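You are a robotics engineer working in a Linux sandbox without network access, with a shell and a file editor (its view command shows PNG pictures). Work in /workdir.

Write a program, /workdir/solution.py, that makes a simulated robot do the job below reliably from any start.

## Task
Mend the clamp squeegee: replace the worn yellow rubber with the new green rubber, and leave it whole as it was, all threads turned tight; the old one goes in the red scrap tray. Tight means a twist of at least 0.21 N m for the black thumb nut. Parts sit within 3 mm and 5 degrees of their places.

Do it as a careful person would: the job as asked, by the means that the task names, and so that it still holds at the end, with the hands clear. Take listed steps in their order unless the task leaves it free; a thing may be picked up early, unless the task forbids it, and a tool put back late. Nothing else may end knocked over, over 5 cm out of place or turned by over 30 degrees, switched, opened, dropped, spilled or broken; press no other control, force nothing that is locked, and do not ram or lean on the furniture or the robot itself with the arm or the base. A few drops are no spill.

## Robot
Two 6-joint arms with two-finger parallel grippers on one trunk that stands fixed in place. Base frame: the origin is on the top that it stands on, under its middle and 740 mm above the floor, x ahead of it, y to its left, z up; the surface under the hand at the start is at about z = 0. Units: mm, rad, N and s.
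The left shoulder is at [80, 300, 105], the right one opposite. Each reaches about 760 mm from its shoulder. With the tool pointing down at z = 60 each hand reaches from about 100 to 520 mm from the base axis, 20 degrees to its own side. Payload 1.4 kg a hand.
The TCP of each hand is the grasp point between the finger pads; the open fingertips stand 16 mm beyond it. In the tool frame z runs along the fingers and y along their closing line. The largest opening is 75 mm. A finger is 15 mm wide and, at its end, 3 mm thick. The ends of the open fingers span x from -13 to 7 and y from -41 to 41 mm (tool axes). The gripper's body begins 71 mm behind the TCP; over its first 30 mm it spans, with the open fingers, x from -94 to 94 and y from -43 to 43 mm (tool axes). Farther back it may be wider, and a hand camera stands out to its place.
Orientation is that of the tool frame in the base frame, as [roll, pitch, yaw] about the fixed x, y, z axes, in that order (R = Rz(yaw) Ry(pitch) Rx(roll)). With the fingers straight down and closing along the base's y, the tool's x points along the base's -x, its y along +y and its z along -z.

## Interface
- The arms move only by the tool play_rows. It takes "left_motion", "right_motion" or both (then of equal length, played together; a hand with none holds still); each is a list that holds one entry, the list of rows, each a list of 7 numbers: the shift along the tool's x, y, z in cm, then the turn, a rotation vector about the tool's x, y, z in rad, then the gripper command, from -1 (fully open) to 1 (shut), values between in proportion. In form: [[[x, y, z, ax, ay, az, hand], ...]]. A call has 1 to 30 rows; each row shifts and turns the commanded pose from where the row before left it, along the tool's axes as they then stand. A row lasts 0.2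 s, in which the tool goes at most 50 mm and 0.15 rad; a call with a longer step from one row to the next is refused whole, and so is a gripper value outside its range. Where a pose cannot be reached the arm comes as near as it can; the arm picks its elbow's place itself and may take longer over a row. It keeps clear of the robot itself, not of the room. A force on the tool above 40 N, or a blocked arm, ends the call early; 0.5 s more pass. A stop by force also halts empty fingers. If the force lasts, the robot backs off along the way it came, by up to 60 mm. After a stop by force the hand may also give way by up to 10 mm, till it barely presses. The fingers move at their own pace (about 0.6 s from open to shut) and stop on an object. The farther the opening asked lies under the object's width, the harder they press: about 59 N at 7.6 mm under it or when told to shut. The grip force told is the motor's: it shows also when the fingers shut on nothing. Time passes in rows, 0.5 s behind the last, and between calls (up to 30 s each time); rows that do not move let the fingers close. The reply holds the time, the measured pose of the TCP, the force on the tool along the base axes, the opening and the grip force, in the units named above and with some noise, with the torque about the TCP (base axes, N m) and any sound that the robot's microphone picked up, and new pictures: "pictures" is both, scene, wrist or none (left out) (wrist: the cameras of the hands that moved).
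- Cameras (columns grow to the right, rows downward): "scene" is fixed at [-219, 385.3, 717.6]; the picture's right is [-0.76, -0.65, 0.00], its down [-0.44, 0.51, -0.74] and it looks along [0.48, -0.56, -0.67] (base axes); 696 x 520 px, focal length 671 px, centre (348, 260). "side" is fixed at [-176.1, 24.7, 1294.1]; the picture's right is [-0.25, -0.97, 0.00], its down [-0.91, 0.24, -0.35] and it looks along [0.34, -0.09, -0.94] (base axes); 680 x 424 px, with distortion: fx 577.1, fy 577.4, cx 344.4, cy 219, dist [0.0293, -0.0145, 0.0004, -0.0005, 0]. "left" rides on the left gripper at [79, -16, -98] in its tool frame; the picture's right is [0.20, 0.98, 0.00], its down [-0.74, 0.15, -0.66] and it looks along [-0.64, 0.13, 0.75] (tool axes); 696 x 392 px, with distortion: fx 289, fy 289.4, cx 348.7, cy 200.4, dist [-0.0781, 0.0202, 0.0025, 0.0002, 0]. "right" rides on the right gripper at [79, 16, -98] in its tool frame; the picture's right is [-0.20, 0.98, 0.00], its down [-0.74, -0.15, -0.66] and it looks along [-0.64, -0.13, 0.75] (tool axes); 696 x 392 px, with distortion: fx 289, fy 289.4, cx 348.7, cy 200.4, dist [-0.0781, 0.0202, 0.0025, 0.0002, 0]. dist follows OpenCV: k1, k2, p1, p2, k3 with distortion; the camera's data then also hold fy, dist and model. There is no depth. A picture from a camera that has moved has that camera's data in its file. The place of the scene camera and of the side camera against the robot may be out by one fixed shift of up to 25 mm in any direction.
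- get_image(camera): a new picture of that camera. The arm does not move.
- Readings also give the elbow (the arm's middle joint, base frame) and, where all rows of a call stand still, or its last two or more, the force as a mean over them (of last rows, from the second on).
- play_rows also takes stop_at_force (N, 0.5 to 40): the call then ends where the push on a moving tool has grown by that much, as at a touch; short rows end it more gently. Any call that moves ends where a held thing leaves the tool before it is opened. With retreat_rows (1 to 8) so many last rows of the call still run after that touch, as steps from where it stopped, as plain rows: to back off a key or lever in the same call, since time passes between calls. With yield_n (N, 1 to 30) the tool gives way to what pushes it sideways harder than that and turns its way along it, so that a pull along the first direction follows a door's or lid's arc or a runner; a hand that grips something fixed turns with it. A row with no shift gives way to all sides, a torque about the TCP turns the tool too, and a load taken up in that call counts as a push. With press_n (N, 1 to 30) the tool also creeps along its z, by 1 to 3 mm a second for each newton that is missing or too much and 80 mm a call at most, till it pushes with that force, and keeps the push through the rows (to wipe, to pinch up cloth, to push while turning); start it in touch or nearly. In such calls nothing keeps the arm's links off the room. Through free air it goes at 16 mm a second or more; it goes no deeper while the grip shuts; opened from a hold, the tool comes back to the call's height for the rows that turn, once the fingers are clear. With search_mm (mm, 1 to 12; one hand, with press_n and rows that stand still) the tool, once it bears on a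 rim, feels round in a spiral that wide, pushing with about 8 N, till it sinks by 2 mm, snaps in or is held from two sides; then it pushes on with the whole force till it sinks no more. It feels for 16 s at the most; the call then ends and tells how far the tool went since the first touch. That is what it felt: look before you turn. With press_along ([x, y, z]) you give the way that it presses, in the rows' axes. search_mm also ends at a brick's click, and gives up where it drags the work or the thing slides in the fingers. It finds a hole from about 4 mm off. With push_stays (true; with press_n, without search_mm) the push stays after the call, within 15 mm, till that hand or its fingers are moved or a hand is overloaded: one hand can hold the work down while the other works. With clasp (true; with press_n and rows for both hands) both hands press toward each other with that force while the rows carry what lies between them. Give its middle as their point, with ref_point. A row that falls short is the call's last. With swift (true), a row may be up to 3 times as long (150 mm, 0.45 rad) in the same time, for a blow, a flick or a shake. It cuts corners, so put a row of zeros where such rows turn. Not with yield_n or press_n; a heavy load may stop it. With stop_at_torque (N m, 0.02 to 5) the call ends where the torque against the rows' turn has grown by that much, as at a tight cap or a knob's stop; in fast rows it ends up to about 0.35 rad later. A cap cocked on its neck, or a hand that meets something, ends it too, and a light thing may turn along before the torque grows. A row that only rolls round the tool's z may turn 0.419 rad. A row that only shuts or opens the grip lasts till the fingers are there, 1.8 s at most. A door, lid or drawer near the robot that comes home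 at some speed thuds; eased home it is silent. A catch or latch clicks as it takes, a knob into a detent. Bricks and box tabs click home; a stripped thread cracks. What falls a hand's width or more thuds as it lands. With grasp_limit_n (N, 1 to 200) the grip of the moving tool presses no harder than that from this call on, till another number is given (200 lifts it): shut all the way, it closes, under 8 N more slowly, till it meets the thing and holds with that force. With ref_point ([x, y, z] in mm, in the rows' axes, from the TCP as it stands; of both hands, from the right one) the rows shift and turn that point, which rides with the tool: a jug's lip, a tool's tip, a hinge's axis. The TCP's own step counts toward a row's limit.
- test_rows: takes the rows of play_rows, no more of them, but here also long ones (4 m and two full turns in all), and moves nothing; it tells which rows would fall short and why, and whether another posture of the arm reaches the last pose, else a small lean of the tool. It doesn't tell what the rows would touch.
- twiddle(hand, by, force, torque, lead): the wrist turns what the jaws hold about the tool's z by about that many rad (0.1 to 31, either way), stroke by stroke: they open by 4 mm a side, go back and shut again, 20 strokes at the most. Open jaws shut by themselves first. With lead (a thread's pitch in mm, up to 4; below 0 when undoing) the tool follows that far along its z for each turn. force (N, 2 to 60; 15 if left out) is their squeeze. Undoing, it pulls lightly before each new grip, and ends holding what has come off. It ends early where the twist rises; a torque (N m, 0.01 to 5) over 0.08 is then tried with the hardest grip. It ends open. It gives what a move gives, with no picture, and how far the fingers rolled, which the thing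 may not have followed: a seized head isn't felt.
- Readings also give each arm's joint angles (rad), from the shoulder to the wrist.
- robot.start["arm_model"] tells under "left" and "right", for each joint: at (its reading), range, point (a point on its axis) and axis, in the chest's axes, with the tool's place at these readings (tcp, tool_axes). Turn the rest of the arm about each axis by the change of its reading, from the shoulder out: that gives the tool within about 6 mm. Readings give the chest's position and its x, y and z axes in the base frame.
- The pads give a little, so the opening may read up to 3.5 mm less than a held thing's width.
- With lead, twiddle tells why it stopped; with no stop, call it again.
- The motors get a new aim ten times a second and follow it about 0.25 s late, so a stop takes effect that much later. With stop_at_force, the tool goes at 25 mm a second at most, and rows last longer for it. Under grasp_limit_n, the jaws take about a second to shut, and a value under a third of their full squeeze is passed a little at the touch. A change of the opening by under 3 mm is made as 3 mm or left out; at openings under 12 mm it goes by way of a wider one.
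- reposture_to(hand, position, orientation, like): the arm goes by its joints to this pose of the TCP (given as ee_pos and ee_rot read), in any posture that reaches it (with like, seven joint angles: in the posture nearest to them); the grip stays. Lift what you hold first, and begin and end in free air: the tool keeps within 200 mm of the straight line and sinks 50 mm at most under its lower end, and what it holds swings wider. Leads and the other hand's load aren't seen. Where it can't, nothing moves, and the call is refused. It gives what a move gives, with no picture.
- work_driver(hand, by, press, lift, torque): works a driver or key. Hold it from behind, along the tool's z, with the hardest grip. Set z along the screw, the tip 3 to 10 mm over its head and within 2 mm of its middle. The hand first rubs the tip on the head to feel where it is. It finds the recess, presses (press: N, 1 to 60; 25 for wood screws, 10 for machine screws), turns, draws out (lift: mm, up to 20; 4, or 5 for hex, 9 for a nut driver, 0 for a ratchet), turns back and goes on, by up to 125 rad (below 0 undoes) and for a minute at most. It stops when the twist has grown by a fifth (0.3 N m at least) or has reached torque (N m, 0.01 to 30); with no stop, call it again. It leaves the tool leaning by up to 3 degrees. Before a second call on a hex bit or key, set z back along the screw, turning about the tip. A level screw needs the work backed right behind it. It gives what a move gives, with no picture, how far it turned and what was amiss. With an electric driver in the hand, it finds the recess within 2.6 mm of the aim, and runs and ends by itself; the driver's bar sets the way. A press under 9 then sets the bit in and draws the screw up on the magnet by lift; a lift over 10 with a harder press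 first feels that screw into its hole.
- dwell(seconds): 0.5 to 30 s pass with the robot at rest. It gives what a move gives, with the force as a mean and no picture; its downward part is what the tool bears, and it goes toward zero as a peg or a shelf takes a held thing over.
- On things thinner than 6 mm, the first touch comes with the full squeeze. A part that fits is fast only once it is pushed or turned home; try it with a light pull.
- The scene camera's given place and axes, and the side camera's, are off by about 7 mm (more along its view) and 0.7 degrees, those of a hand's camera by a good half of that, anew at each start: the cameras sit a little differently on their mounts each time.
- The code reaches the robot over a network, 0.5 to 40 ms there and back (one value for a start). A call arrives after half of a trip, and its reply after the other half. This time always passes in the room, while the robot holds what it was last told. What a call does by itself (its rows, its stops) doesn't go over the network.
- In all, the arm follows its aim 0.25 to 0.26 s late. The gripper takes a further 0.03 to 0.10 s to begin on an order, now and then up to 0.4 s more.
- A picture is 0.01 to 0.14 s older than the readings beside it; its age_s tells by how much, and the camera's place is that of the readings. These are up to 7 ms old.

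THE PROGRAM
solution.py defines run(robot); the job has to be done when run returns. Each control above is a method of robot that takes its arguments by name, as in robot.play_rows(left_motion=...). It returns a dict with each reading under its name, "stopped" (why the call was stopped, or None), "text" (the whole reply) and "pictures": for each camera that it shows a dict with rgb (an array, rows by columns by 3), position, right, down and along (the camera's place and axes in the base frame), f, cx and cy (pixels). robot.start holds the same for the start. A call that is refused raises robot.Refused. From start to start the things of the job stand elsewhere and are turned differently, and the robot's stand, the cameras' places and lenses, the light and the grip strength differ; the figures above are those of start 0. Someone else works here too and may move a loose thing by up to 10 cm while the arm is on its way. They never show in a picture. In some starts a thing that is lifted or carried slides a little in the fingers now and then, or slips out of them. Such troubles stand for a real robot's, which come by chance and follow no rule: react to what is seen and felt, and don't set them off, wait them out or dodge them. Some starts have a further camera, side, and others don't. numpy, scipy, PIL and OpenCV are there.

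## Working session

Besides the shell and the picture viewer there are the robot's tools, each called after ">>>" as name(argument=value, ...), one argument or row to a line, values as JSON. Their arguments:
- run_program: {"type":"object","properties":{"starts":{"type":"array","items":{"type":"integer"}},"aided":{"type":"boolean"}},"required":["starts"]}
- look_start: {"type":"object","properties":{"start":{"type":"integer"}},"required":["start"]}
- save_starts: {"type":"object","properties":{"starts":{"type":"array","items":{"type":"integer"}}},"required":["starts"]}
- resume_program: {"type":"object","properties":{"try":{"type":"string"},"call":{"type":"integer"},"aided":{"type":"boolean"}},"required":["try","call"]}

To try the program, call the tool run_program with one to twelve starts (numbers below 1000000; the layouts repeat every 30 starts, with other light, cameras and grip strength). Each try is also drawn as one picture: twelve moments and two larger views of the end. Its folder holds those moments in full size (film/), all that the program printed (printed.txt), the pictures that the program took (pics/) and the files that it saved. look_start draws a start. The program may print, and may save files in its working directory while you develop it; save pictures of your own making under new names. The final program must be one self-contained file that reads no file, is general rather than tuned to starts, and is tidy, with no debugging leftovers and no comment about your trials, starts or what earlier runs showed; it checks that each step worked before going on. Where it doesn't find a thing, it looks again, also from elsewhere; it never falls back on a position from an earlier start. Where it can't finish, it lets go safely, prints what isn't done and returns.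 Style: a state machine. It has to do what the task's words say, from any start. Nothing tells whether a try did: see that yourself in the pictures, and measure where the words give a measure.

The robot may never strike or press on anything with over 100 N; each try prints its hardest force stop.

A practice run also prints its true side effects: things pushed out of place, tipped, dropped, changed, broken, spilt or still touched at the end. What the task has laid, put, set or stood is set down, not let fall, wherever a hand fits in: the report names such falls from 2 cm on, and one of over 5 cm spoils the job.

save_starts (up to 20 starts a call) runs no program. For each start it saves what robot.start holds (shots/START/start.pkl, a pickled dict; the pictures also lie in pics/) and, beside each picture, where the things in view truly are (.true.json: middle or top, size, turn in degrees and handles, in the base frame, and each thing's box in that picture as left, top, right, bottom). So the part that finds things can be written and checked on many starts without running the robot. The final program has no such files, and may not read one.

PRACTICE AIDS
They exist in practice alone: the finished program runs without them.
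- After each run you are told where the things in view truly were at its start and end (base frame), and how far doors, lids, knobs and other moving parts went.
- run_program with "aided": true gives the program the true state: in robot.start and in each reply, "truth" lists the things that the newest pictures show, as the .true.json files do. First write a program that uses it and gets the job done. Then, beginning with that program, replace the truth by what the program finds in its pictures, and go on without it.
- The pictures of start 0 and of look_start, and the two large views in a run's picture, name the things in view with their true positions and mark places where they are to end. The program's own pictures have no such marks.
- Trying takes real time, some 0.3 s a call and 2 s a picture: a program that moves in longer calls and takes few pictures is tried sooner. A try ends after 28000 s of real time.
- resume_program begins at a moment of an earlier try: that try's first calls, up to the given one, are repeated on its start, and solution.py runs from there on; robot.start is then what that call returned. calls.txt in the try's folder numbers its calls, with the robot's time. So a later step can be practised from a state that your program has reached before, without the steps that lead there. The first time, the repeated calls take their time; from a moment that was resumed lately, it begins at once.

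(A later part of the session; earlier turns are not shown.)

```bash
cd /workdir/dev; wc -l src/*; cat src/a_geom.py src/b_vision.py
```

```text
  113 src/a_geom.py
  199 src/b_vision.py
  278 src/c_things.py
  274 src/d_arm.py
  307 src/e_scene.py
  303 src/f_handling.py
  346 src/g_job.py
 1820 total
"""Mend the clamp squeegee: swap its worn yellow rubber for the new green one.

All places are kept in the board's frame: the origin lies on the table top, under the middle
between the two studs; x points to the handle's grip, y along the studs, z up (mm, rad).
The hand cameras tie the arms to that frame by fitting the parts' outlines to their pictures.
"""
from collections import namedtuple
from contextlib import suppress
from enum import Enum
from itertools import islice, product

import cv2
import numpy as np
from scipy import ndimage
from scipy.linalg import block_diag
from scipy.spatial import ConvexHull
from scipy.spatial.transform import Rotation

DEG = np.pi / 180


class Setback(Exception):
    """A step did not work out; `thing` is what has to be looked for before it is tried again."""

    def __init__(self, trouble, thing=None):
        super().__init__(f'the {thing.name} {trouble}' if thing else trouble)
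        self.thing = thing


# ---------------------------------------------------------------- rigid transforms

def rigid(position, rotation):
    pose = np.eye(4)
    pose[:3, :3], pose[:3, 3] = rotation, position
    return pose


def from_twist(twist):
    return rigid(twist[:3], cv2.Rodrigues(np.array(twist[3:], float))[0])


def to_twist(pose):
    return np.r_[pose[:3, 3], Rotation.from_matrix(pose[:3, :3]).as_rotvec()]


def at(x=0.0, y=0.0, z=0.0, yaw=0.0):
    return from_twist([x, y, z, 0, 0, yaw])


def leaned(angle):
    """A turn that tips the z axis toward x."""
    return from_twist([0, 0, 0, 0, angle, 0])


def inv(pose):
    return rigid(-pose[:3, :3].T @ pose[:3, 3], pose[:3, :3].T)


def adjoint(pose):
    """The matrix that turns a twist in the pose's own axes into one in the outer axes."""
    rotation = pose[:3, :3]
    return np.block([[rotation, np.cross(pose[:3, 3], rotation.T).T], [np.zeros((3, 3)), rotation]])


def spread(pose, xy, z, tilt, yaw):
    """A covariance of a pose, from deviations along the outer axes in mm and degrees."""
    axes = np.kron(np.eye(2), pose[:3, :3])
    return axes.T @ np.diag(np.square([xy, xy, z, tilt * DEG, tilt * DEG, yaw * DEG]) + 1e-10) @ axes


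def apply(pose, points):
    return np.asarray(points) @ pose[:3, :3].T + pose[:3, 3]


def yaw_of(pose):
    return np.arctan2(pose[1, 0] - pose[0, 1], pose[0, 0] + pose[1, 1])


def tilt_of(pose):
    return np.arccos(np.clip(pose[2, 2], -1, 1))


def slant_of(pose):
    """0 where its z axis is upright or level, 1 half way between."""
    return abs(np.sin(2 * tilt_of(pose)))


def tipped(pose):
    """How far its z axis is tipped toward x; upside down counts as tipped that way."""
    return wrap(np.arctan2(pose[0, 2], pose[2, 2]) - 1) + 1


def raised(pose, height):
    """The pose, lifted to that height if it is lower."""
    return at(z=max(0.0, height - pose[2, 3])) @ pose


def wrap(angle):
    return (angle + np.pi) % (2 * np.pi) - np.pi


def norm(vectors):
    return np.linalg.norm(vectors, axis=-1)


def count_near(pose, others):
    """How many of the other poses are all but the same as this one."""
    return sum(norm(to_twist(inv(other) @ pose) * [1, 1, 1, 40, 40, 40]) < 6 for other in others)


DOWN = np.diag([-1.0, 1.0, -1.0, 1.0])   # the tool pointing down, its camera looking along +x


# ---------------------------------------------------------------- pictures

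def ramp(value, zero, one):
    return np.clip((value - zero) / (one - zero), 0, 1)


def chroma(rgb):
    return norm(np.log((rgb + 4) / (rgb[..., 1:2] + 4)))


def looks_like(rgb, material, level):
    """How well colours match a material (0 to 1); '~name' stands for anything else."""
    if material[0] == '~':
        return 1 - looks_like(rgb, material[1:], level)
    green = rgb[..., 1] + 4
    r, b, light = np.log((rgb[..., 0] + 4) / green), np.log((rgb[..., 2] + 4) / green), green / level
    ruddy = r + 0.45 * b
    if material == 'wood':
        return (ramp(r, .02, .08) * ramp(ruddy, .14, .07) * ramp(b, -.12, -.2)
                * ramp(b, -.8, -.62) * ramp(light, .35, .55))
    if material == 'mat':
        return ramp(r, .02, -.06) * ramp(r, -.45, -.3)
    if material == 'green':
        return ramp(r, -.18, -.3) * ramp(r + b, -.42, -.56)
    if material == 'red':
        return ramp(r, .5, .7) * ramp(b, -.6, -.45)
    if material == 'yellow':
        return ramp(b, -.48, -.62) * ramp(r, .42, .32) * ramp(r, 0, .1) * ramp(light, .35, .5)
    if material == 'brown':
        return ramp(ruddy, .04, .1) * ramp(r, .7, .55) * ramp(light, .85, .65)
    if material == 'black':
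        return ramp(light, .62, .42) * ramp(ruddy, .12, .06) * ramp(r, -.2, -.1)
    if material == 'metal':
        return ramp(b, -.24, -.12) * ramp(abs(r - .02), .16, .09) * ramp(light, .3, .45)
    if material == 'greyish':
        return ramp(b, -.34, -.24) * ramp(r, -.14, -.04) * ramp(r, .32, .22)
    if material == 'dark':   # black, or grey where it shines
        return np.maximum(looks_like(rgb, 'black', level), looks_like(rgb, 'metal', level) * ramp(light, .95, .75))
    return np.ones_like(green)


class View:
    """One picture with its lens; `hidden` marks the pixels that the fingers cover."""

    def __init__(self, picture):
        self.rgb = picture['rgb'].astype(np.float32)
        self.size = np.array(self.rgb.shape[1::-1])
        self.focal = np.array([picture['f'], picture.get('fy', picture['f'])])
        self.centre = np.array([picture['cx'], picture['cy']])
        self.dist = picture.get('dist', np.zeros(5))
        axes = np.array([picture['right'], picture['down'], picture['along']]).T
        self.told_pose = rigid(picture['position'], Rotation.from_matrix(axes).as_matrix())
        self.hidden = np.zeros(self.rgb.shape[:2], np.uint8)
        self.level = 160.0

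    def project(self, points):
        """Pixels of points given in the camera's axes."""
        xy = np.clip(points[..., :2] / np.maximum(points[..., 2:], 1e-3), -2, 2)
        x, y = xy[..., 0], xy[..., 1]
        k1, k2, p1, p2, k3 = self.dist
        r2 = x * x + y * y
        radial = 1 + r2 * (k1 + r2 * (k2 + r2 * k3))
        bent = [x * radial + 2 * p1 * x * y + p2 * (r2 + 2 * x * x),
                y * radial + 2 * p2 * x * y + p1 * (r2 + 2 * y * y)]
        return np.stack(bent, axis=-1) * self.focal + self.centre

    def colours(self, pixels):
        return cv2.remap(self.rgb, pixels.astype(np.float32), None, cv2.INTER_LINEAR,
                         borderMode=cv2.BORDER_REPLICATE)

    def sees(self, pixels):
        return cv2.remap(self.hidden, pixels.astype(np.float32), None, cv2.INTER_NEAREST,
                         borderMode=cv2.BORDER_CONSTANT, borderValue=255) == 0

    def hide_beyond(self, camera, area):
        """Hide whatever does not show against that area of the table."""
        xs, ys = np.arange(*area[:2], 3.0), np.arange(*area[2:], 3.0)
        points = apply(inv(camera), np.dstack([*np.meshgrid(xs, ys), np.zeros((len(ys), len(xs)))]))
        columns, rows = self.project(points[points[..., 2] > 20]).T
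        shown = np.histogram2d(rows, columns, [np.arange(size + 1) for size in self.size[::-1]])[0]
        self.hidden[~ndimage.maximum_filter(shown > 0, 9)] = 255

    def find_edges(self, pixels, normals, inner, outer, window):
        """Offset along each normal to the best edge from `inner` to `outer`, its quality and its contrast."""
        steps = np.arange(-window - 3, window + 3.01, 0.5)
        line = pixels[:, None] + steps[None, :, None] * normals[:, None]
        across = (normals[:, ::-1] * [-1, 1])[:, None]
        profile = sum(self.colours(line + shift * across) for shift in (-1.2, 0, 1.2)) / 3
        seen = self.sees(line)
        smooth = ndimage.uniform_filter1d(profile, 3, axis=1)
        inside, outside = smooth[:, 2:-10], smooth[:, 10:-2]
        change = (outside - inside) / (norm(outside - inside)[..., None] + 1e-6)
        slope = 2 * ndimage.gaussian_filter1d(profile, 1.4, axis=1, order=1)
        before, here, after = [(slope[:, 6 + k:len(steps) - 6 + k] * change).sum(2) for k in (-1, 0, 1)]
        if outer == 'lighter':
            beyond = ramp(outside[..., 1] / (inside[..., 1] + 1), 1.08, 1.25)
        else:
            beyond = looks_like(outside, outer, self.level)
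        within = looks_like(inside, inner, self.level)
        if inner in ('yellow', 'green', 'red'):   # paled by a sheen, they still outdo the tint of what lies beyond
            tint = (inside + 4) / (outside + 4)
            within = np.maximum(within, 0.6 * looks_like(inside * tint / tint[..., 1:2], inner, self.level))
        elif (inner, outer) == ('metal', 'any'):   # tinted by what it mirrors, it is still greyer than that
            within = np.maximum(within, 0.6 * ramp(chroma(inside), 0.42, 0.3) * ramp(chroma(outside) - chroma(inside), 0, 0.06))
        quality = (within * beyond
                   * ramp(here / ramp(inside.max(2), -60, 100), 1.5, 6) * (here >= before) * (here > after)
                   * (seen[:, 2:-10] & seen[:, 6:-6] & seen[:, 10:-2]))
        offsets = steps[6:-6]
        contrast = quality * np.sqrt(np.maximum(here, 0))
        best = np.arange(len(pixels)), np.argmax(contrast * (1 - 0.4 * (offsets / window) ** 2), axis=1)
        fine = 0.25 * (after - before)[best] / np.maximum((2 * here - before - after)[best], 1e-6)
        return offsets[best[1]] + np.clip(fine, -0.25, 0.25), quality[best], contrast[best]


class Shape:
    """A convex solid or flat face whose outline shows as an edge from `inner` to `outer`.

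    A face shows only on the side from which its corners run anticlockwise; a hole not from a low angle.
    """

    def __init__(self, vertices, inner=None, outer='any', noise=0.5, kind='side', hollow=False, least_tilt=0.0):
        self.vertices = np.array(vertices, float)
        self.inner, self.outer, self.noise, self.kind, self.least_tilt = inner, outer, noise, kind, least_tilt
        self.middle = self.vertices.mean(axis=0)
        self.flat = np.ptp(self.vertices[:, 2]) < 1e-6
        self.hollow, self.solid = hollow, not (self.flat or hollow)
        if self.flat:
            order = np.arange(len(self.vertices))
            self.edges = np.c_[order, np.roll(order, -1)]
            self.up = np.sign(np.linalg.det(np.diff(self.vertices[:3, :2], axis=0)))
            return
        hull = ConvexHull(self.vertices)
        self.planes = hull.equations
        self.walls = np.unique(self.planes.round(6), axis=0)
        creases = [(np.delete(corners, k), (face, other))
                   for face, corners in enumerate(hull.simplices)
                   for k, other in enumerate(hull.neighbors[face])
                   if other > face and abs(self.planes[face] - self.planes[other]).max() > 1e-6]
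        self.edges, self.faces = map(np.array, zip(*creases))

    def outline(self, view, pose):
        """Points on the outline as seen with `pose` in the camera, their pixels and normals."""
        eye = inv(pose)[:, 3]
        if self.flat:
            sight = eye[:3] - self.middle
            edges = self.edges if self.up * sight[2] > 0.35 * norm(sight) * (self.kind == 'hole') else self.edges[:0]
        else:
            facing = self.planes @ eye > 0
            edges = self.edges[facing[self.faces[:, 0]] != facing[self.faces[:, 1]]]
        first, last = self.vertices[edges[:, 0]], self.vertices[edges[:, 1]]
        counts = np.ceil(norm(last - first) / 0.7).astype(int)
        edge = np.repeat(np.arange(len(edges)), counts)
        rank = np.arange(len(edge)) - (np.cumsum(counts) - counts)[edge] + 0.5
        step = (last - first)[edge] / counts[edge, None]
        points = first[edge] + rank[:, None] * step
        pixels = view.project(apply(pose, points))
        along = view.project(apply(pose, points + step)) - pixels
        in_picture = (apply(pose, points)[:, 2] > 20) & ((pixels > 3) & (pixels < view.size - 4)).all(1)
        length = norm(along) * in_picture
        spacing = np.clip(length.sum() / 24, 1, 4)
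        keep = np.diff(np.cumsum(length) // spacing, prepend=0) > 0
        points, pixels = points[keep], pixels[keep]
        normals = along[keep, ::-1] * [-1, 1] / length[keep, None]
        outward = pixels - view.project(apply(pose, points + 0.01 * (self.middle - points)))
        return points, pixels, normals * np.sign((normals * outward).sum(1))[:, None]

    def covers(self, eye, points, margin):
        """Which of the points this solid, grown by `margin`, hides from the eye."""
        height = self.walls[:, :3] @ eye + self.walls[:, 3] - margin
        rate = (points - eye) @ self.walls[:, :3].T
        cut = -height / np.where(abs(rate) < 1e-9, 1e-9, rate)
        enter, leave = np.where(rate < 0, cut, 0).max(1), np.where(rate >= 0, cut, 9).min(1)
        return (enter < leave) & (enter < 1)


def box(x0, x1, y0, y1, z0, z1, radius=0.0):
    corners = np.array([(x, y, z) for x in (x0 + radius, x1 - radius)
                        for y in (y0 + radius, y1 - radius) for z in (z0 + radius, z1 - radius)])
    if not radius:
        return corners
    angles = np.linspace(0, np.pi / 2, 5)
    octant = np.unique(np.round([(np.cos(e) * np.cos(a), np.cos(e) * np.sin(a), np.sin(e))
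                                 for e in angles for a in angles], 9), axis=0)
    return np.vstack([c + radius * octant * np.sign(c - corners.mean(0)) for c in corners])


def rectangle(x0, x1, y0, y1, z):
    return [(x0, y0, z), (x1, y0, z), (x1, y1, z), (x0, y1, z)]


def circle(x, y, z, radius):
    angles = np.arange(24) * np.pi / 12
    return np.c_[x + radius * np.cos(angles), y + radius * np.sin(angles), np.full(24, z)]


def cylinder(x, y, z0, z1, radius):
    return np.vstack([circle(x, y, z0, radius), circle(x, y, z1, radius)])
```

```bash
cd /workdir/dev; cat src/c_things.py src/d_arm.py
```

```text
# ---------------------------------------------------------------- the things of the job

BOARD_TOP, PLATE_TOP, RUBBER_TOP, BAR_TOP, STUD_TOP = 9.0, 17.0, 26.0, 38.0, 46.0
BOARD_SIZE = (-160, 120, -370, 370)
TRAY_FLOOR = 4.0
STUDS = (-60.0, 60.0)
HARDEST = 200            # as a limit on the squeeze: none
LEANS = (-0.83, 0.56)    # how far the hand can lean over the board, toward its camera and away from it
ENOUGH_POINTS = 24       # of an outline, to judge it by
FAIR, GOOD = 0.36, 0.7   # shares of an outline that a picture bears out


def shares(kinds, fitting):
    """For each kind of outline that shows, the share of its points that fit."""
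    return {kind: fitting[kinds == kind].mean() for kind in set(kinds) if np.sum(kinds == kind) >= 8}


class Thing:
    """A rigid thing: its shapes, and its `marks` (a material and a face each) to find it by from afar."""
    middle, postures = at(), [at()]   # the postures are the ways it may be turned under a mark

    def __init__(self, name, pose, marks, shapes):
        self.name, self.pose, self.marks, self.shapes = name, pose, marks, shapes
        self.corners = np.vstack([shape.vertices for shape in shapes])
        self.holder = None   # while an arm holds it, `pose` is given in that arm's tool frame
        self.match = 0.0     # how well the last picture bore out its outline, from 0 to 1
        self.lost = False    # whether it was missed where it should have shown
        self.alarms = []     # poses at which it was not seen well enough
        self.doubt = self.spread(1, 0, 0, 0.4)

    @property
    def seen(self):
        return self.match > FAIR

    def place(self):
        return self.holder.tool() @ self.pose if self.holder else self.pose

    def bottom(self):
        return apply(self.place(), self.corners)[:, 2].min()

    def resting(self, posture, x, y, floor):
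        """Its pose when turned so, with its middle over that place on a floor of that height."""
        foot = np.r_[(posture @ self.middle)[:2, 3], apply(posture, self.corners)[:, 2].min()]
        return at(*[x, y, floor] - foot) @ posture

    def leeway(self, posture):
        """By how much it may differ from a guess in that posture: along the board, up, in tilt and in yaw."""
        return 6, 1, 0.3, 3

    def spread(self, *deviations):
        return spread(self.place(), *deviations)

    def unsettle(self, *deviations):
        self.doubt = self.doubt + self.spread(*deviations)

    def judge(self, points, kinds, fitting):
        """Its ends or holes have to fit as well as its sides, or a shift along it would pass unnoticed."""
        fits = shares(np.where(abs(points[:, 1]) > self.corners[:, 1].max() - 4, 'end', kinds), fitting)
        along = [fits[kind] for kind in ('end', 'hole') if kind in fits] or [GOOD]
        return min(fits.get('side', 0), 0.7 * max(along) + 0.3 * min(along))


class Board(Thing):
    def __init__(self):
        face = rectangle(*BOARD_SIZE, BOARD_TOP)
        cleats = [box(x0, x1, side * y0, side * y1, BOARD_TOP, 15) for side in (-1, 1)
                  for x0, x1, y0, y1 in ((-26.5, -16.5, 65, 95), (35, 85, 101.5, 111.5))]
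        rests = [box(x - 4, x + 4, 305, 345, BOARD_TOP, PLATE_TOP) for x in (-60, 20)]
        super().__init__('board', at(), [('wood', face)],
                         [Shape(face, 'wood', 'mat', 0.4), *map(Shape, cleats + rests)])

    def spread(self, *deviations):
        """The board is the frame of all places, so there is no doubt about its own."""
        return super().spread(0, 0, 0, 0)

    def judge(self, points, kinds, fitting):
        return fitting.mean()


class Handle(Thing):
    def __init__(self):
        studs = [Shape(cylinder(0, y, PLATE_TOP, STUD_TOP, 2.8)) for y in STUDS]
        super().__init__('handle', at(), [('brown', rectangle(49, 90, -100, 100, 35))], [
            Shape(box(48.7, 89.6, -99.7, 99.7, 18.5, 38.4, 6.6), 'brown', '~brown', 1.2),
            Shape(rectangle(-15, 90, -100, 100, PLATE_TOP - 0.2), 'metal', '~metal'),
            Shape(box(-15, 90, -100, 100, BOARD_TOP, PLATE_TOP)), Shape(box(50, 91, -99, 99, 16, 25)), *studs])

    def judge(self, points, kinds, fitting):
        """Its ends melt into the cleats that hold it."""
        return fitting.mean()


class Tray(Thing):
    def __init__(self):
        walls = [box(*extent, 0, 21.5) for side in (-1, 1)
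                 for extent in ((side * 50, side * 54, -122, 122), (-52, 52, side * 120, side * 124))]
        super().__init__('scrap tray', at(-20, -270, BOARD_TOP, -np.pi / 2),
                         [('red', rectangle(-55, 55, -125, 125, 16))],
                         [Shape(box(-55.2, 55.2, -125.3, 125.3, 0, 22, 3.4), 'red', '~red', 1.4, hollow=True),
                          Shape(box(-52, 52, -122, 122, 1, TRAY_FLOOR)), *map(Shape, walls)])


class Part(Thing):
    """A thing to pick up; its origin is on its underside, in the middle between its holes.

    `grasp` is the tool's pose on it for fitting it, and `parking` where it is laid aside if there is room.
    """
    stud = 0.0   # where along the handle its origin belongs
    squeeze = HARDEST

    def span(self, grasp):
        """The opening that the fingers read when they hold it so."""
        raise NotImplementedError

    def grasps(self):
        """The ways to hold it as it lies, each with how far it falls short of the best."""
        raise NotImplementedError

    def set_on(self, place):
        """The poses, best first, in which its holder may let go of it for it to end up on that place."""
        raise NotImplementedError

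    def conform(self, opening):
        """Take the shape and the pose that it has between fingers this far apart."""

    def slides(self):
        """The poses to which it may have slid between the fingers."""
        shifts = [at(x) for x in (0, -7, 7, -16, 16, -26, 26)] + [leaned(turn) for turn in (-0.2, 0.2, -0.45, 0.45)]
        return [shift @ self.pose for shift in shifts]


class Strip(Part):
    """A flat strip with two holes. It may lie flat, lean on something or stand on a long edge."""
    holes = [(0, y, 0) for y in STUDS]
    PINCH = 8.0   # how far beyond the TCP the pads bear on it

    def __init__(self, name, pose, material, edges, thickness):
        self.material, self.thickness, self.breadth = material, thickness, edges[1] - edges[0]
        self.middle = at(np.mean(edges), 0, thickness / 2)
        super().__init__(name, pose, [(material, rectangle(*edges, -100, 100, thickness))], self.outlines(*edges))
        self.postures = [at(yaw=yaw) @ leaned(roll * DEG) for roll in (0, 30, -30, 60, -60, 89, -89)
                         for yaw in ((0, np.pi) if sum(edges) else (0,))]

    def outlines(self, *edges):
        raise NotImplementedError

    def hole_outlines(self, material, noise):
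        return [Shape(circle(0, y, z, 3.7)[::way], 'any', material, noise, 'hole')
                for y in STUDS for z, way in ((self.thickness, 1), (0, -1))]

    def leeway(self, posture):
        return 6, 8, 7, 3

    def span(self, grasp):
        return (self.thickness if abs(grasp[2, 1]) > 0.7 else self.breadth) - 1

    def grasps(self):
        """Grips across its edges or, where it is steep, across its faces, which square up to the pads."""
        roll, choices = np.arctan2(-self.pose[2, 0], self.pose[2, 2]), []
        by_edges = 0, self.grasp[2, 3] - self.thickness / 2, 0.14
        by_faces = -np.copysign(np.pi / 2, roll), self.breadth / 2, 0.7
        for turn, reach, most_skew in (by_edges, by_faces):
            for skew in {np.clip(roll + turn, -lean, lean) - roll - turn for lean in (0.7, 0.5, 0.25, 0)}:
                pinch = self.middle @ leaned(turn) @ at(z=reach - self.PINCH) @ leaned(skew)
                choices += [(4 * abs(turn) + 6 * abs(skew) / most_skew + abs(y) / 15 + yaw / 9 + 1.5 * rise,
                             pinch @ at(0, y - 5, self.PINCH + rise, np.pi / 2 + yaw) @ DOWN)
                            for y, yaw, rise in product(range(-60, 61, 15), (0, np.pi), (0, 2, 4)) if abs(skew) < most_skew]
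        return choices

    def can_be_fitted_with(self, grasp):
        miss = to_twist(inv(self.grasp) @ grasp)
        return norm(miss[:3]) < 3 and norm(miss[3:]) < 0.15

    def is_held_by_faces(self):
        return abs(self.pose[1, 2]) > 0.7

    def slides(self):
        """Held by its faces, it is seen too nearly edge-on to tell a slide."""
        return [self.pose] if self.is_held_by_faces() else super().slides()

    def set_on(self, place):
        """Held by its faces, it is stood on its lower edge, leaning so that it falls flat."""
        if not self.is_held_by_faces():
            return [place]
        side = np.sign(self.pose[2, 0])
        edge = at(self.middle[0, 3] + side * self.breadth / 2)
        return [place @ edge @ leaned(side * (np.arctan2(self.breadth, self.thickness) - 0.28)) @ inv(edge)]

    def conform(self, opening):
        by_faces = opening < self.breadth - 6
        half = np.clip(np.inf if by_faces else opening + self.give, self.breadth - 4, self.breadth) / 2
        self.shapes = self.outlines(self.middle[0, 3] - half, self.middle[0, 3] + half)
        if self.holder:
            across = self.pose[:3, 2 if by_faces else 0]
            turn = from_twist([0, 0, self.PINCH, *np.cross(across, [0, np.sign(across[1]), 0])])
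            squared = turn @ at(z=-self.PINCH) @ self.pose
            self.pose = at(y=-(squared @ self.middle)[1, 3]) @ squared


class Rubber(Strip):
    grasp, squeeze, give = at(-10, -5, 16.5, np.pi / 2) @ DOWN, 20, 0.15
    parking = at(-100, 145, BOARD_TOP)

    def __init__(self, name, pose, colour):
        super().__init__(name, pose, colour, (-35, 15), 9)

    def outlines(self, *edges):
        colour = self.material
        return [Shape(box(*edges, -100, 100, 0, 9), colour, '~' + colour), *self.hole_outlines(colour, 0.8)]


class Bar(Strip):
    grasp, give = at(0, -5, 17.5, np.pi / 2) @ DOWN, 3.5
    parking = at(-20, -165, BOARD_TOP, -np.pi / 2)

    def __init__(self):
        super().__init__('clamp bar', at(z=RUBBER_TOP), 'metal', (-14, 14), 12)
        self.marks.append(('greyish', self.marks[0][1]))

    def outlines(self, *edges):
        """While it lies flat, its flanks only mirror what it lies on."""
        return [Shape(box(*edges, -100, 100, 0, 12), 'any', least_tilt=20 * DEG),
                Shape(rectangle(*edges, -100, 100, 11.8), 'metal'), *self.hole_outlines('greyish', 0.5)]


class Nut(Part):
    """A knurled disc on a narrow hub. It may lie upright, upside down, aslant or on its rim."""
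    holes, middle, grasp = [(0, 0, 0)], at(z=10.2), at(-3.5, 0, 18.5) @ DOWN
    postures = [at(yaw=yaw * DEG) @ leaned(tilt * DEG) for tilt, step in ((0, 360), (180, 360), (90, 36), (40, 60), (140, 60))
                for yaw in range(0, 360, step)]

    def __init__(self, name, stud):
        marks = [(material, circle(0, 0, 12, 15)) for material in ('~wood', 'black')]
        super().__init__(name, at(0, stud, BAR_TOP), marks, [
            Shape(cylinder(0, 0, 4.7, 15.7, 13.7), 'any', 'lighter', 1.2),
            Shape(cylinder(0, 0, 0.2, 4.7, 7), 'any', 'lighter', 1.2, 'hub'),
            Shape(circle(0, 0, 15.9, 13.5), 'dark', noise=0.8),
            Shape(circle(0, 0, 4.6, 13.5)[::-1], 'dark', noise=0.8),
            Shape(circle(0, 0, 16, 3.15), 'any', 'lighter', kind='hole'),
            Shape(circle(0, 0, 0, 4.0)[::-1], 'any', 'dark', 0.8, 'hole')])
        self.stud, self.parking = stud, at(-70, stud / 2 - 15, BOARD_TOP)

    def leeway(self, posture):
        return 6, 2 + 3 * slant_of(posture), 1 + 10 * slant_of(posture), 15

    def span(self, grasp):
        return 26.8

    def judge(self, points, kinds, fitting):
        """Part of a nut's rim may melt into its shadow, but its hole or its hub always shows."""
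        fits = shares(kinds, fitting)
        if 'hole' in fits:
            return min(fits['hole'], fitting.mean() + 0.1)
        return min(fits.get('hub', 0), fitting.mean())

    def grasps(self):
        """Grips across the rim. One that leans the way the nut is tipped leaves more room to right it."""
        middle, axis, choices = (self.pose @ self.middle)[:3, 3], self.pose[:3, 2], []
        for yaw in np.arctan2(axis[1], axis[0]) + np.arange(0, 360, 180 if norm(axis[:2]) > 0.25 else 15) * DEG:
            for lean in (-0.35, 0, 0.3, LEANS[1]):
                lean_to_right = lean - tipped(at(yaw=-yaw) @ self.pose)
                left_over = abs(np.clip(lean_to_right, *LEANS) - lean_to_right)
                hold = at(*middle, yaw) @ leaned(lean) @ inv(self.middle) @ self.grasp
                choices += [(20 * left_over + 9 * abs(lean) + rise / 2, inv(self.pose) @ at(z=rise) @ hold)
                            for rise in (0, 2, 4, 6)]
        return choices

    def can_be_fitted_with(self, grasp):
        return tilt_of(grasp @ DOWN) < 8 * DEG

    def set_on(self, place):
        """It is set as nearly upright as the hand can lean."""
        lean = np.clip(-tipped(DOWN @ self.pose), *LEANS)
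        yaws = self.holder.bearing(place) + np.linspace(-1.9, 1.9, 21)
        yaws = yaws[np.argsort(0.1 * abs(yaws - yaws.mean()) + abs(lean * np.cos(yaws)))]
        return [self.resting(at(yaw=yaw) @ leaned(lean) @ DOWN @ self.pose, *place[:3, 3]) for yaw in yaws]

# ---------------------------------------------------------------- the arms

class Chain:
    """The joints of one arm, as the robot describes them."""

    def __init__(self, model, chest):
        self.used = [i for i, axis in enumerate(model['axis']) if norm(axis) > 0.5]
        self.home = np.array(model['at'])[self.used]
        self.low, self.high = np.array(model['range'])[self.used].T + [[0.03], [-0.03]]
        self.points = apply(chest, np.array(model['point'])[self.used])
        axes = np.array(model['axis'])[self.used] @ chest[:3, :3].T
        self.axes = axes / norm(axes)[:, None]
        tool_axes = Rotation.from_matrix(np.array(model['tool_axes']).T).as_matrix()
        self.tool = chest @ rigid(model['tcp'], tool_axes)

    def forward(self, joints, with_jacobian=False):
        pose, axes, points = np.eye(4), [], []
        for axis, point, turn in zip(self.axes, self.points, joints - self.home):
            axes.append(pose[:3, :3] @ axis)
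            points.append(apply(pose, point))
            rotation = cv2.Rodrigues(axis * turn)[0]
            pose = pose @ rigid(point - rotation @ point, rotation)
        pose = pose @ self.tool
        if with_jacobian:
            return pose, np.c_[np.cross(axes, pose[:3, 3] - np.array(points)), axes].T
        return pose

    def inverse(self, goal, joints, offsets=0.0):
        """Joint readings for a pose; at a joint's limit the tool leans rather than miss the place."""
        weight = np.array([1, 1, 1, 40, 40, 40])
        for _ in range(40):
            pose, jacobian = self.forward(joints + offsets, True)
            turn = Rotation.from_matrix(goal[:3, :3] @ pose[:3, :3].T).as_rotvec()
            error = np.r_[goal[:3, 3] - pose[:3, 3], turn] * weight
            free = np.ones(6, bool)
            for _ in range(2):
                part = jacobian * weight[:, None] * free
                step = np.linalg.solve(part.T @ part + 4 * np.eye(6), part.T @ error)
                free = ~(((joints <= self.low) & (step < 0)) | ((joints >= self.high) & (step > 0)))
            joints = np.clip(joints + step / max(1, abs(step).max() / 0.25), self.low, self.high)
            if abs(step).max() < 2e-5:
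                break
        return joints


# The outline of the finger on the tool's +y side, y counted from its pad.
FINGER = np.array([[-43.1, 1.66, -27.35], [-7.1, -0.19, 13.56], [4.59, 0.32, 15.41],
                   [5.75, 2.74, 14.96], [5.95, 7.5, -12.71], [6.12, 25.0, -55.0]])
FINGER_ROOT = np.array([[7.0, 27.0, -58.0], [7.0, 28.0, -75.0], [-60.0, 0.0, -75.0]])
HAND_BODY = box(-94, 94, -43, 43, -150, -71)
FULL_OPENING = 75.0
SHIVER = np.array([1, 1, -1, 1, 1, 1])


def fingers(points, opening):
    """Points of one finger, placed on both."""
    return [(points + [0, opening / 2, 0]) * [1, side, 1] for side in (-1, 1)]


def hand_points(opening):
    """Points on the edges of the fingers and on the camera, which are what may run into things."""
    edge = np.vstack([[-92, 0, -52], FINGER[0], [-11, 0, 16], [6, 0, 16], FINGER[3:]])
    camera = [(x, y, z) for x, z in ((88, -93), (102, -107)) for y in range(-30, 31, 10)]
    return np.vstack([*fingers(np.vstack(np.linspace(edge[:-1], edge[1:], 10)), opening), camera])


class Arm:
    """One arm: where its tool truly is on the board, and how to bring it somewhere else.

    `errors` holds the six joints' offsets from their readings, then the board's x, y, z and yaw
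    in the base frame. `lag` is how far each joint's command is ahead of the joint by friction.
    """
    ERROR_START = np.r_[np.full(6, 2.5 * DEG), 20, 20, 1.5, 2 * DEG]
    ERROR_DRIFT = np.r_[np.array([0.2, 0.1, 0.1, 0.12, 0.15, 0.1]) * DEG, 0.1, 0.1, 0.1, 0]

    def __init__(self, robot, side):
        self.robot, self.side = robot, side
        start = robot.start
        self.chain = Chain(start['arm_model'][side], rigid(start['chest position'], np.array(start['chest axes']).T))
        self.assume_board(at())
        self.friction = np.array([0.25, 0.55, 0.47, 0.3, 0.32, 0.38]) * DEG
        self.lag, self.unsure = np.zeros(6), 30.0
        self.opening = FULL_OPENING
        self.note(start)
        self.command = self.plan = self.rest = self.sighted_at = self.joints
        self.load = None
        self.mount = inv(self.chain.forward(self.joints)) @ View(start['pictures'][side]).told_pose

    def note(self, reply):
        """Take in the readings of a reply."""
        def reading(name):
            return np.array(reply[f'{self.side}_{name}'])
        pose = rigid(reading('ee_pos'), Rotation.from_euler('xyz', reading('ee_rot')).as_matrix())
        self.joints = self.chain.inverse(pose, reading('joint angles')[self.chain.used])
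        self.width, self.force, self.twist = float(reading('grip_width')), reading('ft_force'), reading('moment')[2]
        self.reply = reply
        return reply

    def tool(self, errors=None, joints=None):
        errors = self.errors if errors is None else errors
        joints = self.joints if joints is None else joints
        return inv(at(*errors[6:])) @ self.chain.forward(joints + errors[:6])

    def camera(self):
        return self.tool() @ self.mount

    def joints_for(self, pose, near):
        return self.chain.inverse(at(*self.errors[6:]) @ pose, near, self.errors[:6])

    def aim(self):
        return self.tool(joints=self.plan)

    def assume_board(self, pose):
        self.errors = np.r_[np.zeros(6), pose[:3, 3], yaw_of(pose)]
        self.doubt = np.diag(self.ERROR_START ** 2)

    def grown_doubt(self):
        """The covariance of `errors`, which grows with the way gone since the last picture."""
        way = norm((self.joints - self.sighted_at) * [1, 1, 1, 1, 1, 0.3])
        return self.doubt + np.diag(np.square(self.ERROR_DRIFT * (0.7 + min(way, 2))))

    def is_out(self):
        return abs(self.plan - self.rest).max() > 0.15

    def grips(self):
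        return -4.5 < self.width - self.load.span(inv(self.load.pose)) < 14

    def way_to(self, pose):
        """From the arm's foot to a place, as seen from above."""
        return pose[:2, 3] - apply(inv(at(*self.errors[6:])), self.chain.points[0])[:2]

    def is_handy(self, pose):
        return 150 < norm(self.way_to(pose)) < 440

    def bearing(self, pose):
        """The direction on the board from the arm's foot to a place: the middle of the wrist's range."""
        return np.arctan2(*self.way_to(pose)[::-1])

    def heading(self, pose):
        """A tool pose's yaw, counted so that it does not jump within the wrist's range."""
        return self.bearing(pose) + wrap(yaw_of(pose @ DOWN) - self.bearing(pose))

    def between(self, start, goal, step, turn):
        """Tool poses on the straight way from `start` to `goal`, at most that far apart."""
        ends = [np.r_[pose[:3, 3], self.heading(pose), to_twist(at(yaw=-self.heading(pose)) @ pose @ DOWN)[3:]]
                for pose in (start, goal)]
        way = ends[1] - ends[0]
        count = int(np.ceil(max(1, norm(way[:3]) / step, norm(way[3:]) / turn)))
        return [at(*row[:4]) @ from_twist([0, 0, 0, *row[4:]]) @ DOWN for row in np.linspace(*ends, count + 1)[1:]]

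    def reaches(self, pose, lean=1.5 * DEG):
        """Whether the tool gets there, leaning by no more than that.

        It has to stay clear of the arm's own foot, of the other arm and of the leaflet that leans behind the board.
        """
        if norm(self.way_to(pose)) < 140 or (apply(pose, HAND_BODY) @ [1, 0, -0.85]).max() > 135:
            return False
        near = np.r_[self.bearing(pose) + self.errors[9], self.rest[1:]]
        joints = self.joints_for(pose, near)
        miss = to_twist(inv(pose) @ self.tool(joints=joints))
        sideways = abs(self.chain.forward(joints)[1, 3] - self.chain.points[0, 1])
        return bool(norm(miss[:3]) < 3 and norm(miss[3:]) < lean and sideways < 460)

    def reaches_with_load(self, goal):
        return self.reaches(goal @ inv(self.load.pose))

    def overhang(self, goal):
        """How far the fingertips stand out below the load when that is at its goal."""
        hand = apply(goal @ inv(self.load.pose), hand_points(self.width))
        return max(0.0, apply(goal, self.load.corners)[:, 2].min() - hand[:, 2].min())

    def view(self):
        """The hand camera's picture, with the fingers masked."""
        if self.side not in self.reply['pictures']:
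            self.reply = dict(self.reply, pictures=self.robot.get_image(camera=self.side)['pictures'])
        view = View(self.reply['pictures'][self.side])
        body = np.array([[7, -70, -66], [7, 0, -66], [7, 70, -66], [7, 70, -95], [7, -70, -95]])
        for outline in [*fingers(np.vstack([FINGER, FINGER_ROOT]), self.width), body]:
            corners = view.project(apply(inv(self.mount), outline)).round().astype(np.int32)
            cv2.fillPoly(view.hidden, [corners], 255)
        view.hidden = cv2.dilate(view.hidden, np.ones((5, 5), np.uint8))
        return view

    def calibrate_mount(self):
        """Find how the camera sits on the hand from the outline of the fingers."""
        view = self.view()
        view.hidden[:] = 0
        counts = [20, 5, 2, 10, 20]
        piece = np.repeat(np.arange(5), counts)
        share = np.concatenate([np.arange(1, n + 1) / (n + 1) for n in counts])[:, None]
        points, ahead = [np.vstack(fingers(FINGER[piece] + part * np.diff(FINGER, axis=0)[piece], self.width))
                         for part in (share, share + 0.01)]
        sides = np.repeat([-1, 1], len(piece))[:, None]
        scale = np.array([3, 3, 3, 0.003, 0.003, 0.003])
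        told = inv(self.chain.forward(self.joints)) @ view.told_pose

        def pixels(shift, which=points):
            return view.project(apply(inv(told @ from_twist(shift * scale)), which))

        shift = np.zeros(6)
        for window in (28, 16, 8, 4, 3):
            along = pixels(shift, ahead) - pixels(shift)
            normals = along[:, ::-1] * [1, -1] * sides / norm(along)[:, None]
            offsets, quality, _ = view.find_edges(pixels(shift), normals, 'black', '~black', window)
            found = pixels(shift) + offsets[:, None] * normals
            for _ in range(4):
                misses = ((pixels(shift) - found) * normals).sum(1)
                slopes = np.array([((pixels(shift + 1e-3 * unit) - pixels(shift)) * normals).sum(1) * 1e3
                                   for unit in np.eye(6)])
                weighted = slopes * 2 * (quality > 0.3) / (1 + (4 * misses / window) ** 2) ** 2
                shift = shift - np.linalg.solve(weighted @ slopes.T + np.eye(6), weighted @ misses + shift)
        self.mount = told @ from_twist(shift * scale)
        return np.mean((quality > 0.3) & (abs(misses) < 0.8))

    def play(self, commands, opening=None, rest=1, look=False, **options):
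        """Send the joints through `commands`; returns why the robot stopped early, if it did."""
        self.opening = self.opening if opening is None else opening
        grip = float(np.clip(1 - 2 * self.opening / FULL_OPENING, -1, 1))
        poses = [self.chain.forward(self.command)]
        for last, joints in zip([self.command, *commands], commands):
            twist = to_twist(inv(poses[-1]) @ self.chain.forward(joints)) / (3 if options.get('swift') else 1)
            count = 1 + int(max(norm(twist[:3]) / 46, norm(twist[3:]) / 0.14))
            poses += map(self.chain.forward, np.linspace(last, joints, count + 1)[1:])
        steps = [to_twist(inv(a) @ b) for a, b in zip(poses, poses[1:])] + [np.zeros(6)] * rest
        rows = [[*(step * [.1, .1, .1, 1, 1, 1]).tolist(), grip] for step in steps]
        self.command = commands[-1] if len(commands) else self.command
        for first in range(0, len(rows), 30):
            pictures = 'wrist' if look and first + 30 >= len(rows) else 'none'
            motion = {f'{self.side}_motion': [rows[first:first + 30]]}
            reply = self.note(self.robot.play_rows(**motion, pictures=pictures, **options))
            if reply['stopped'] or 'out of reach' in reply['text']:
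                return reply['stopped'] or 'fell short of its aim'
        return None

    def route(self, goals, step, turn):
        """Commands along straight lines through the goals, ahead by what friction holds back."""
        commands = []
        for start, goal in zip([self.aim(), *goals], goals):
            for pose in self.between(start, goal, step, turn):
                joints = self.joints_for(pose, self.plan)
                self.lag = np.clip(self.lag + 3 * (joints - self.plan), -self.friction, self.friction)
                self.plan = joints
                commands.append(joints + self.lag)
        return commands

    def resync(self, scatter=6.0):
        """In free air, learn from where the joints came to rest where the command stands."""
        share = self.unsure / (self.unsure + scatter)
        self.plan = self.plan + share * (self.joints - self.plan)
        self.command = self.plan + self.lag
        self.unsure *= 1 - share

    def move(self, *goals, step=25.0, turn=0.11, settle=False, free=True, **options):
        """Go through the goals. To settle, a fading shiver then frees the joints of their friction."""
        before = self.plan
        commands = self.route(goals, step, turn)
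        self.unsure += 0.2 + 15 * np.sum((self.plan - before)[:5] ** 2)
        if settle:
            commands += [self.plan + (-1) ** k * size * self.friction * SHIVER
                         for k, size in enumerate(np.linspace(2.6, 0, 10))]
            self.lag = np.zeros(6)
        stopped = self.play(commands, **options)
        if stopped:   # the robot's command now stands where the joints do
            self.command = self.plan = self.joints
            self.lag, self.unsure = np.zeros(6), 100.0
            if 'stop_at_torque' not in options:
                raise Setback(f'the {self.side} arm {stopped}')
        elif free:
            self.resync(1.0 if settle else 6.0)
        return stopped

    def grip(self, opening, **options):
        self.move(opening=opening, free=False, **options)
```

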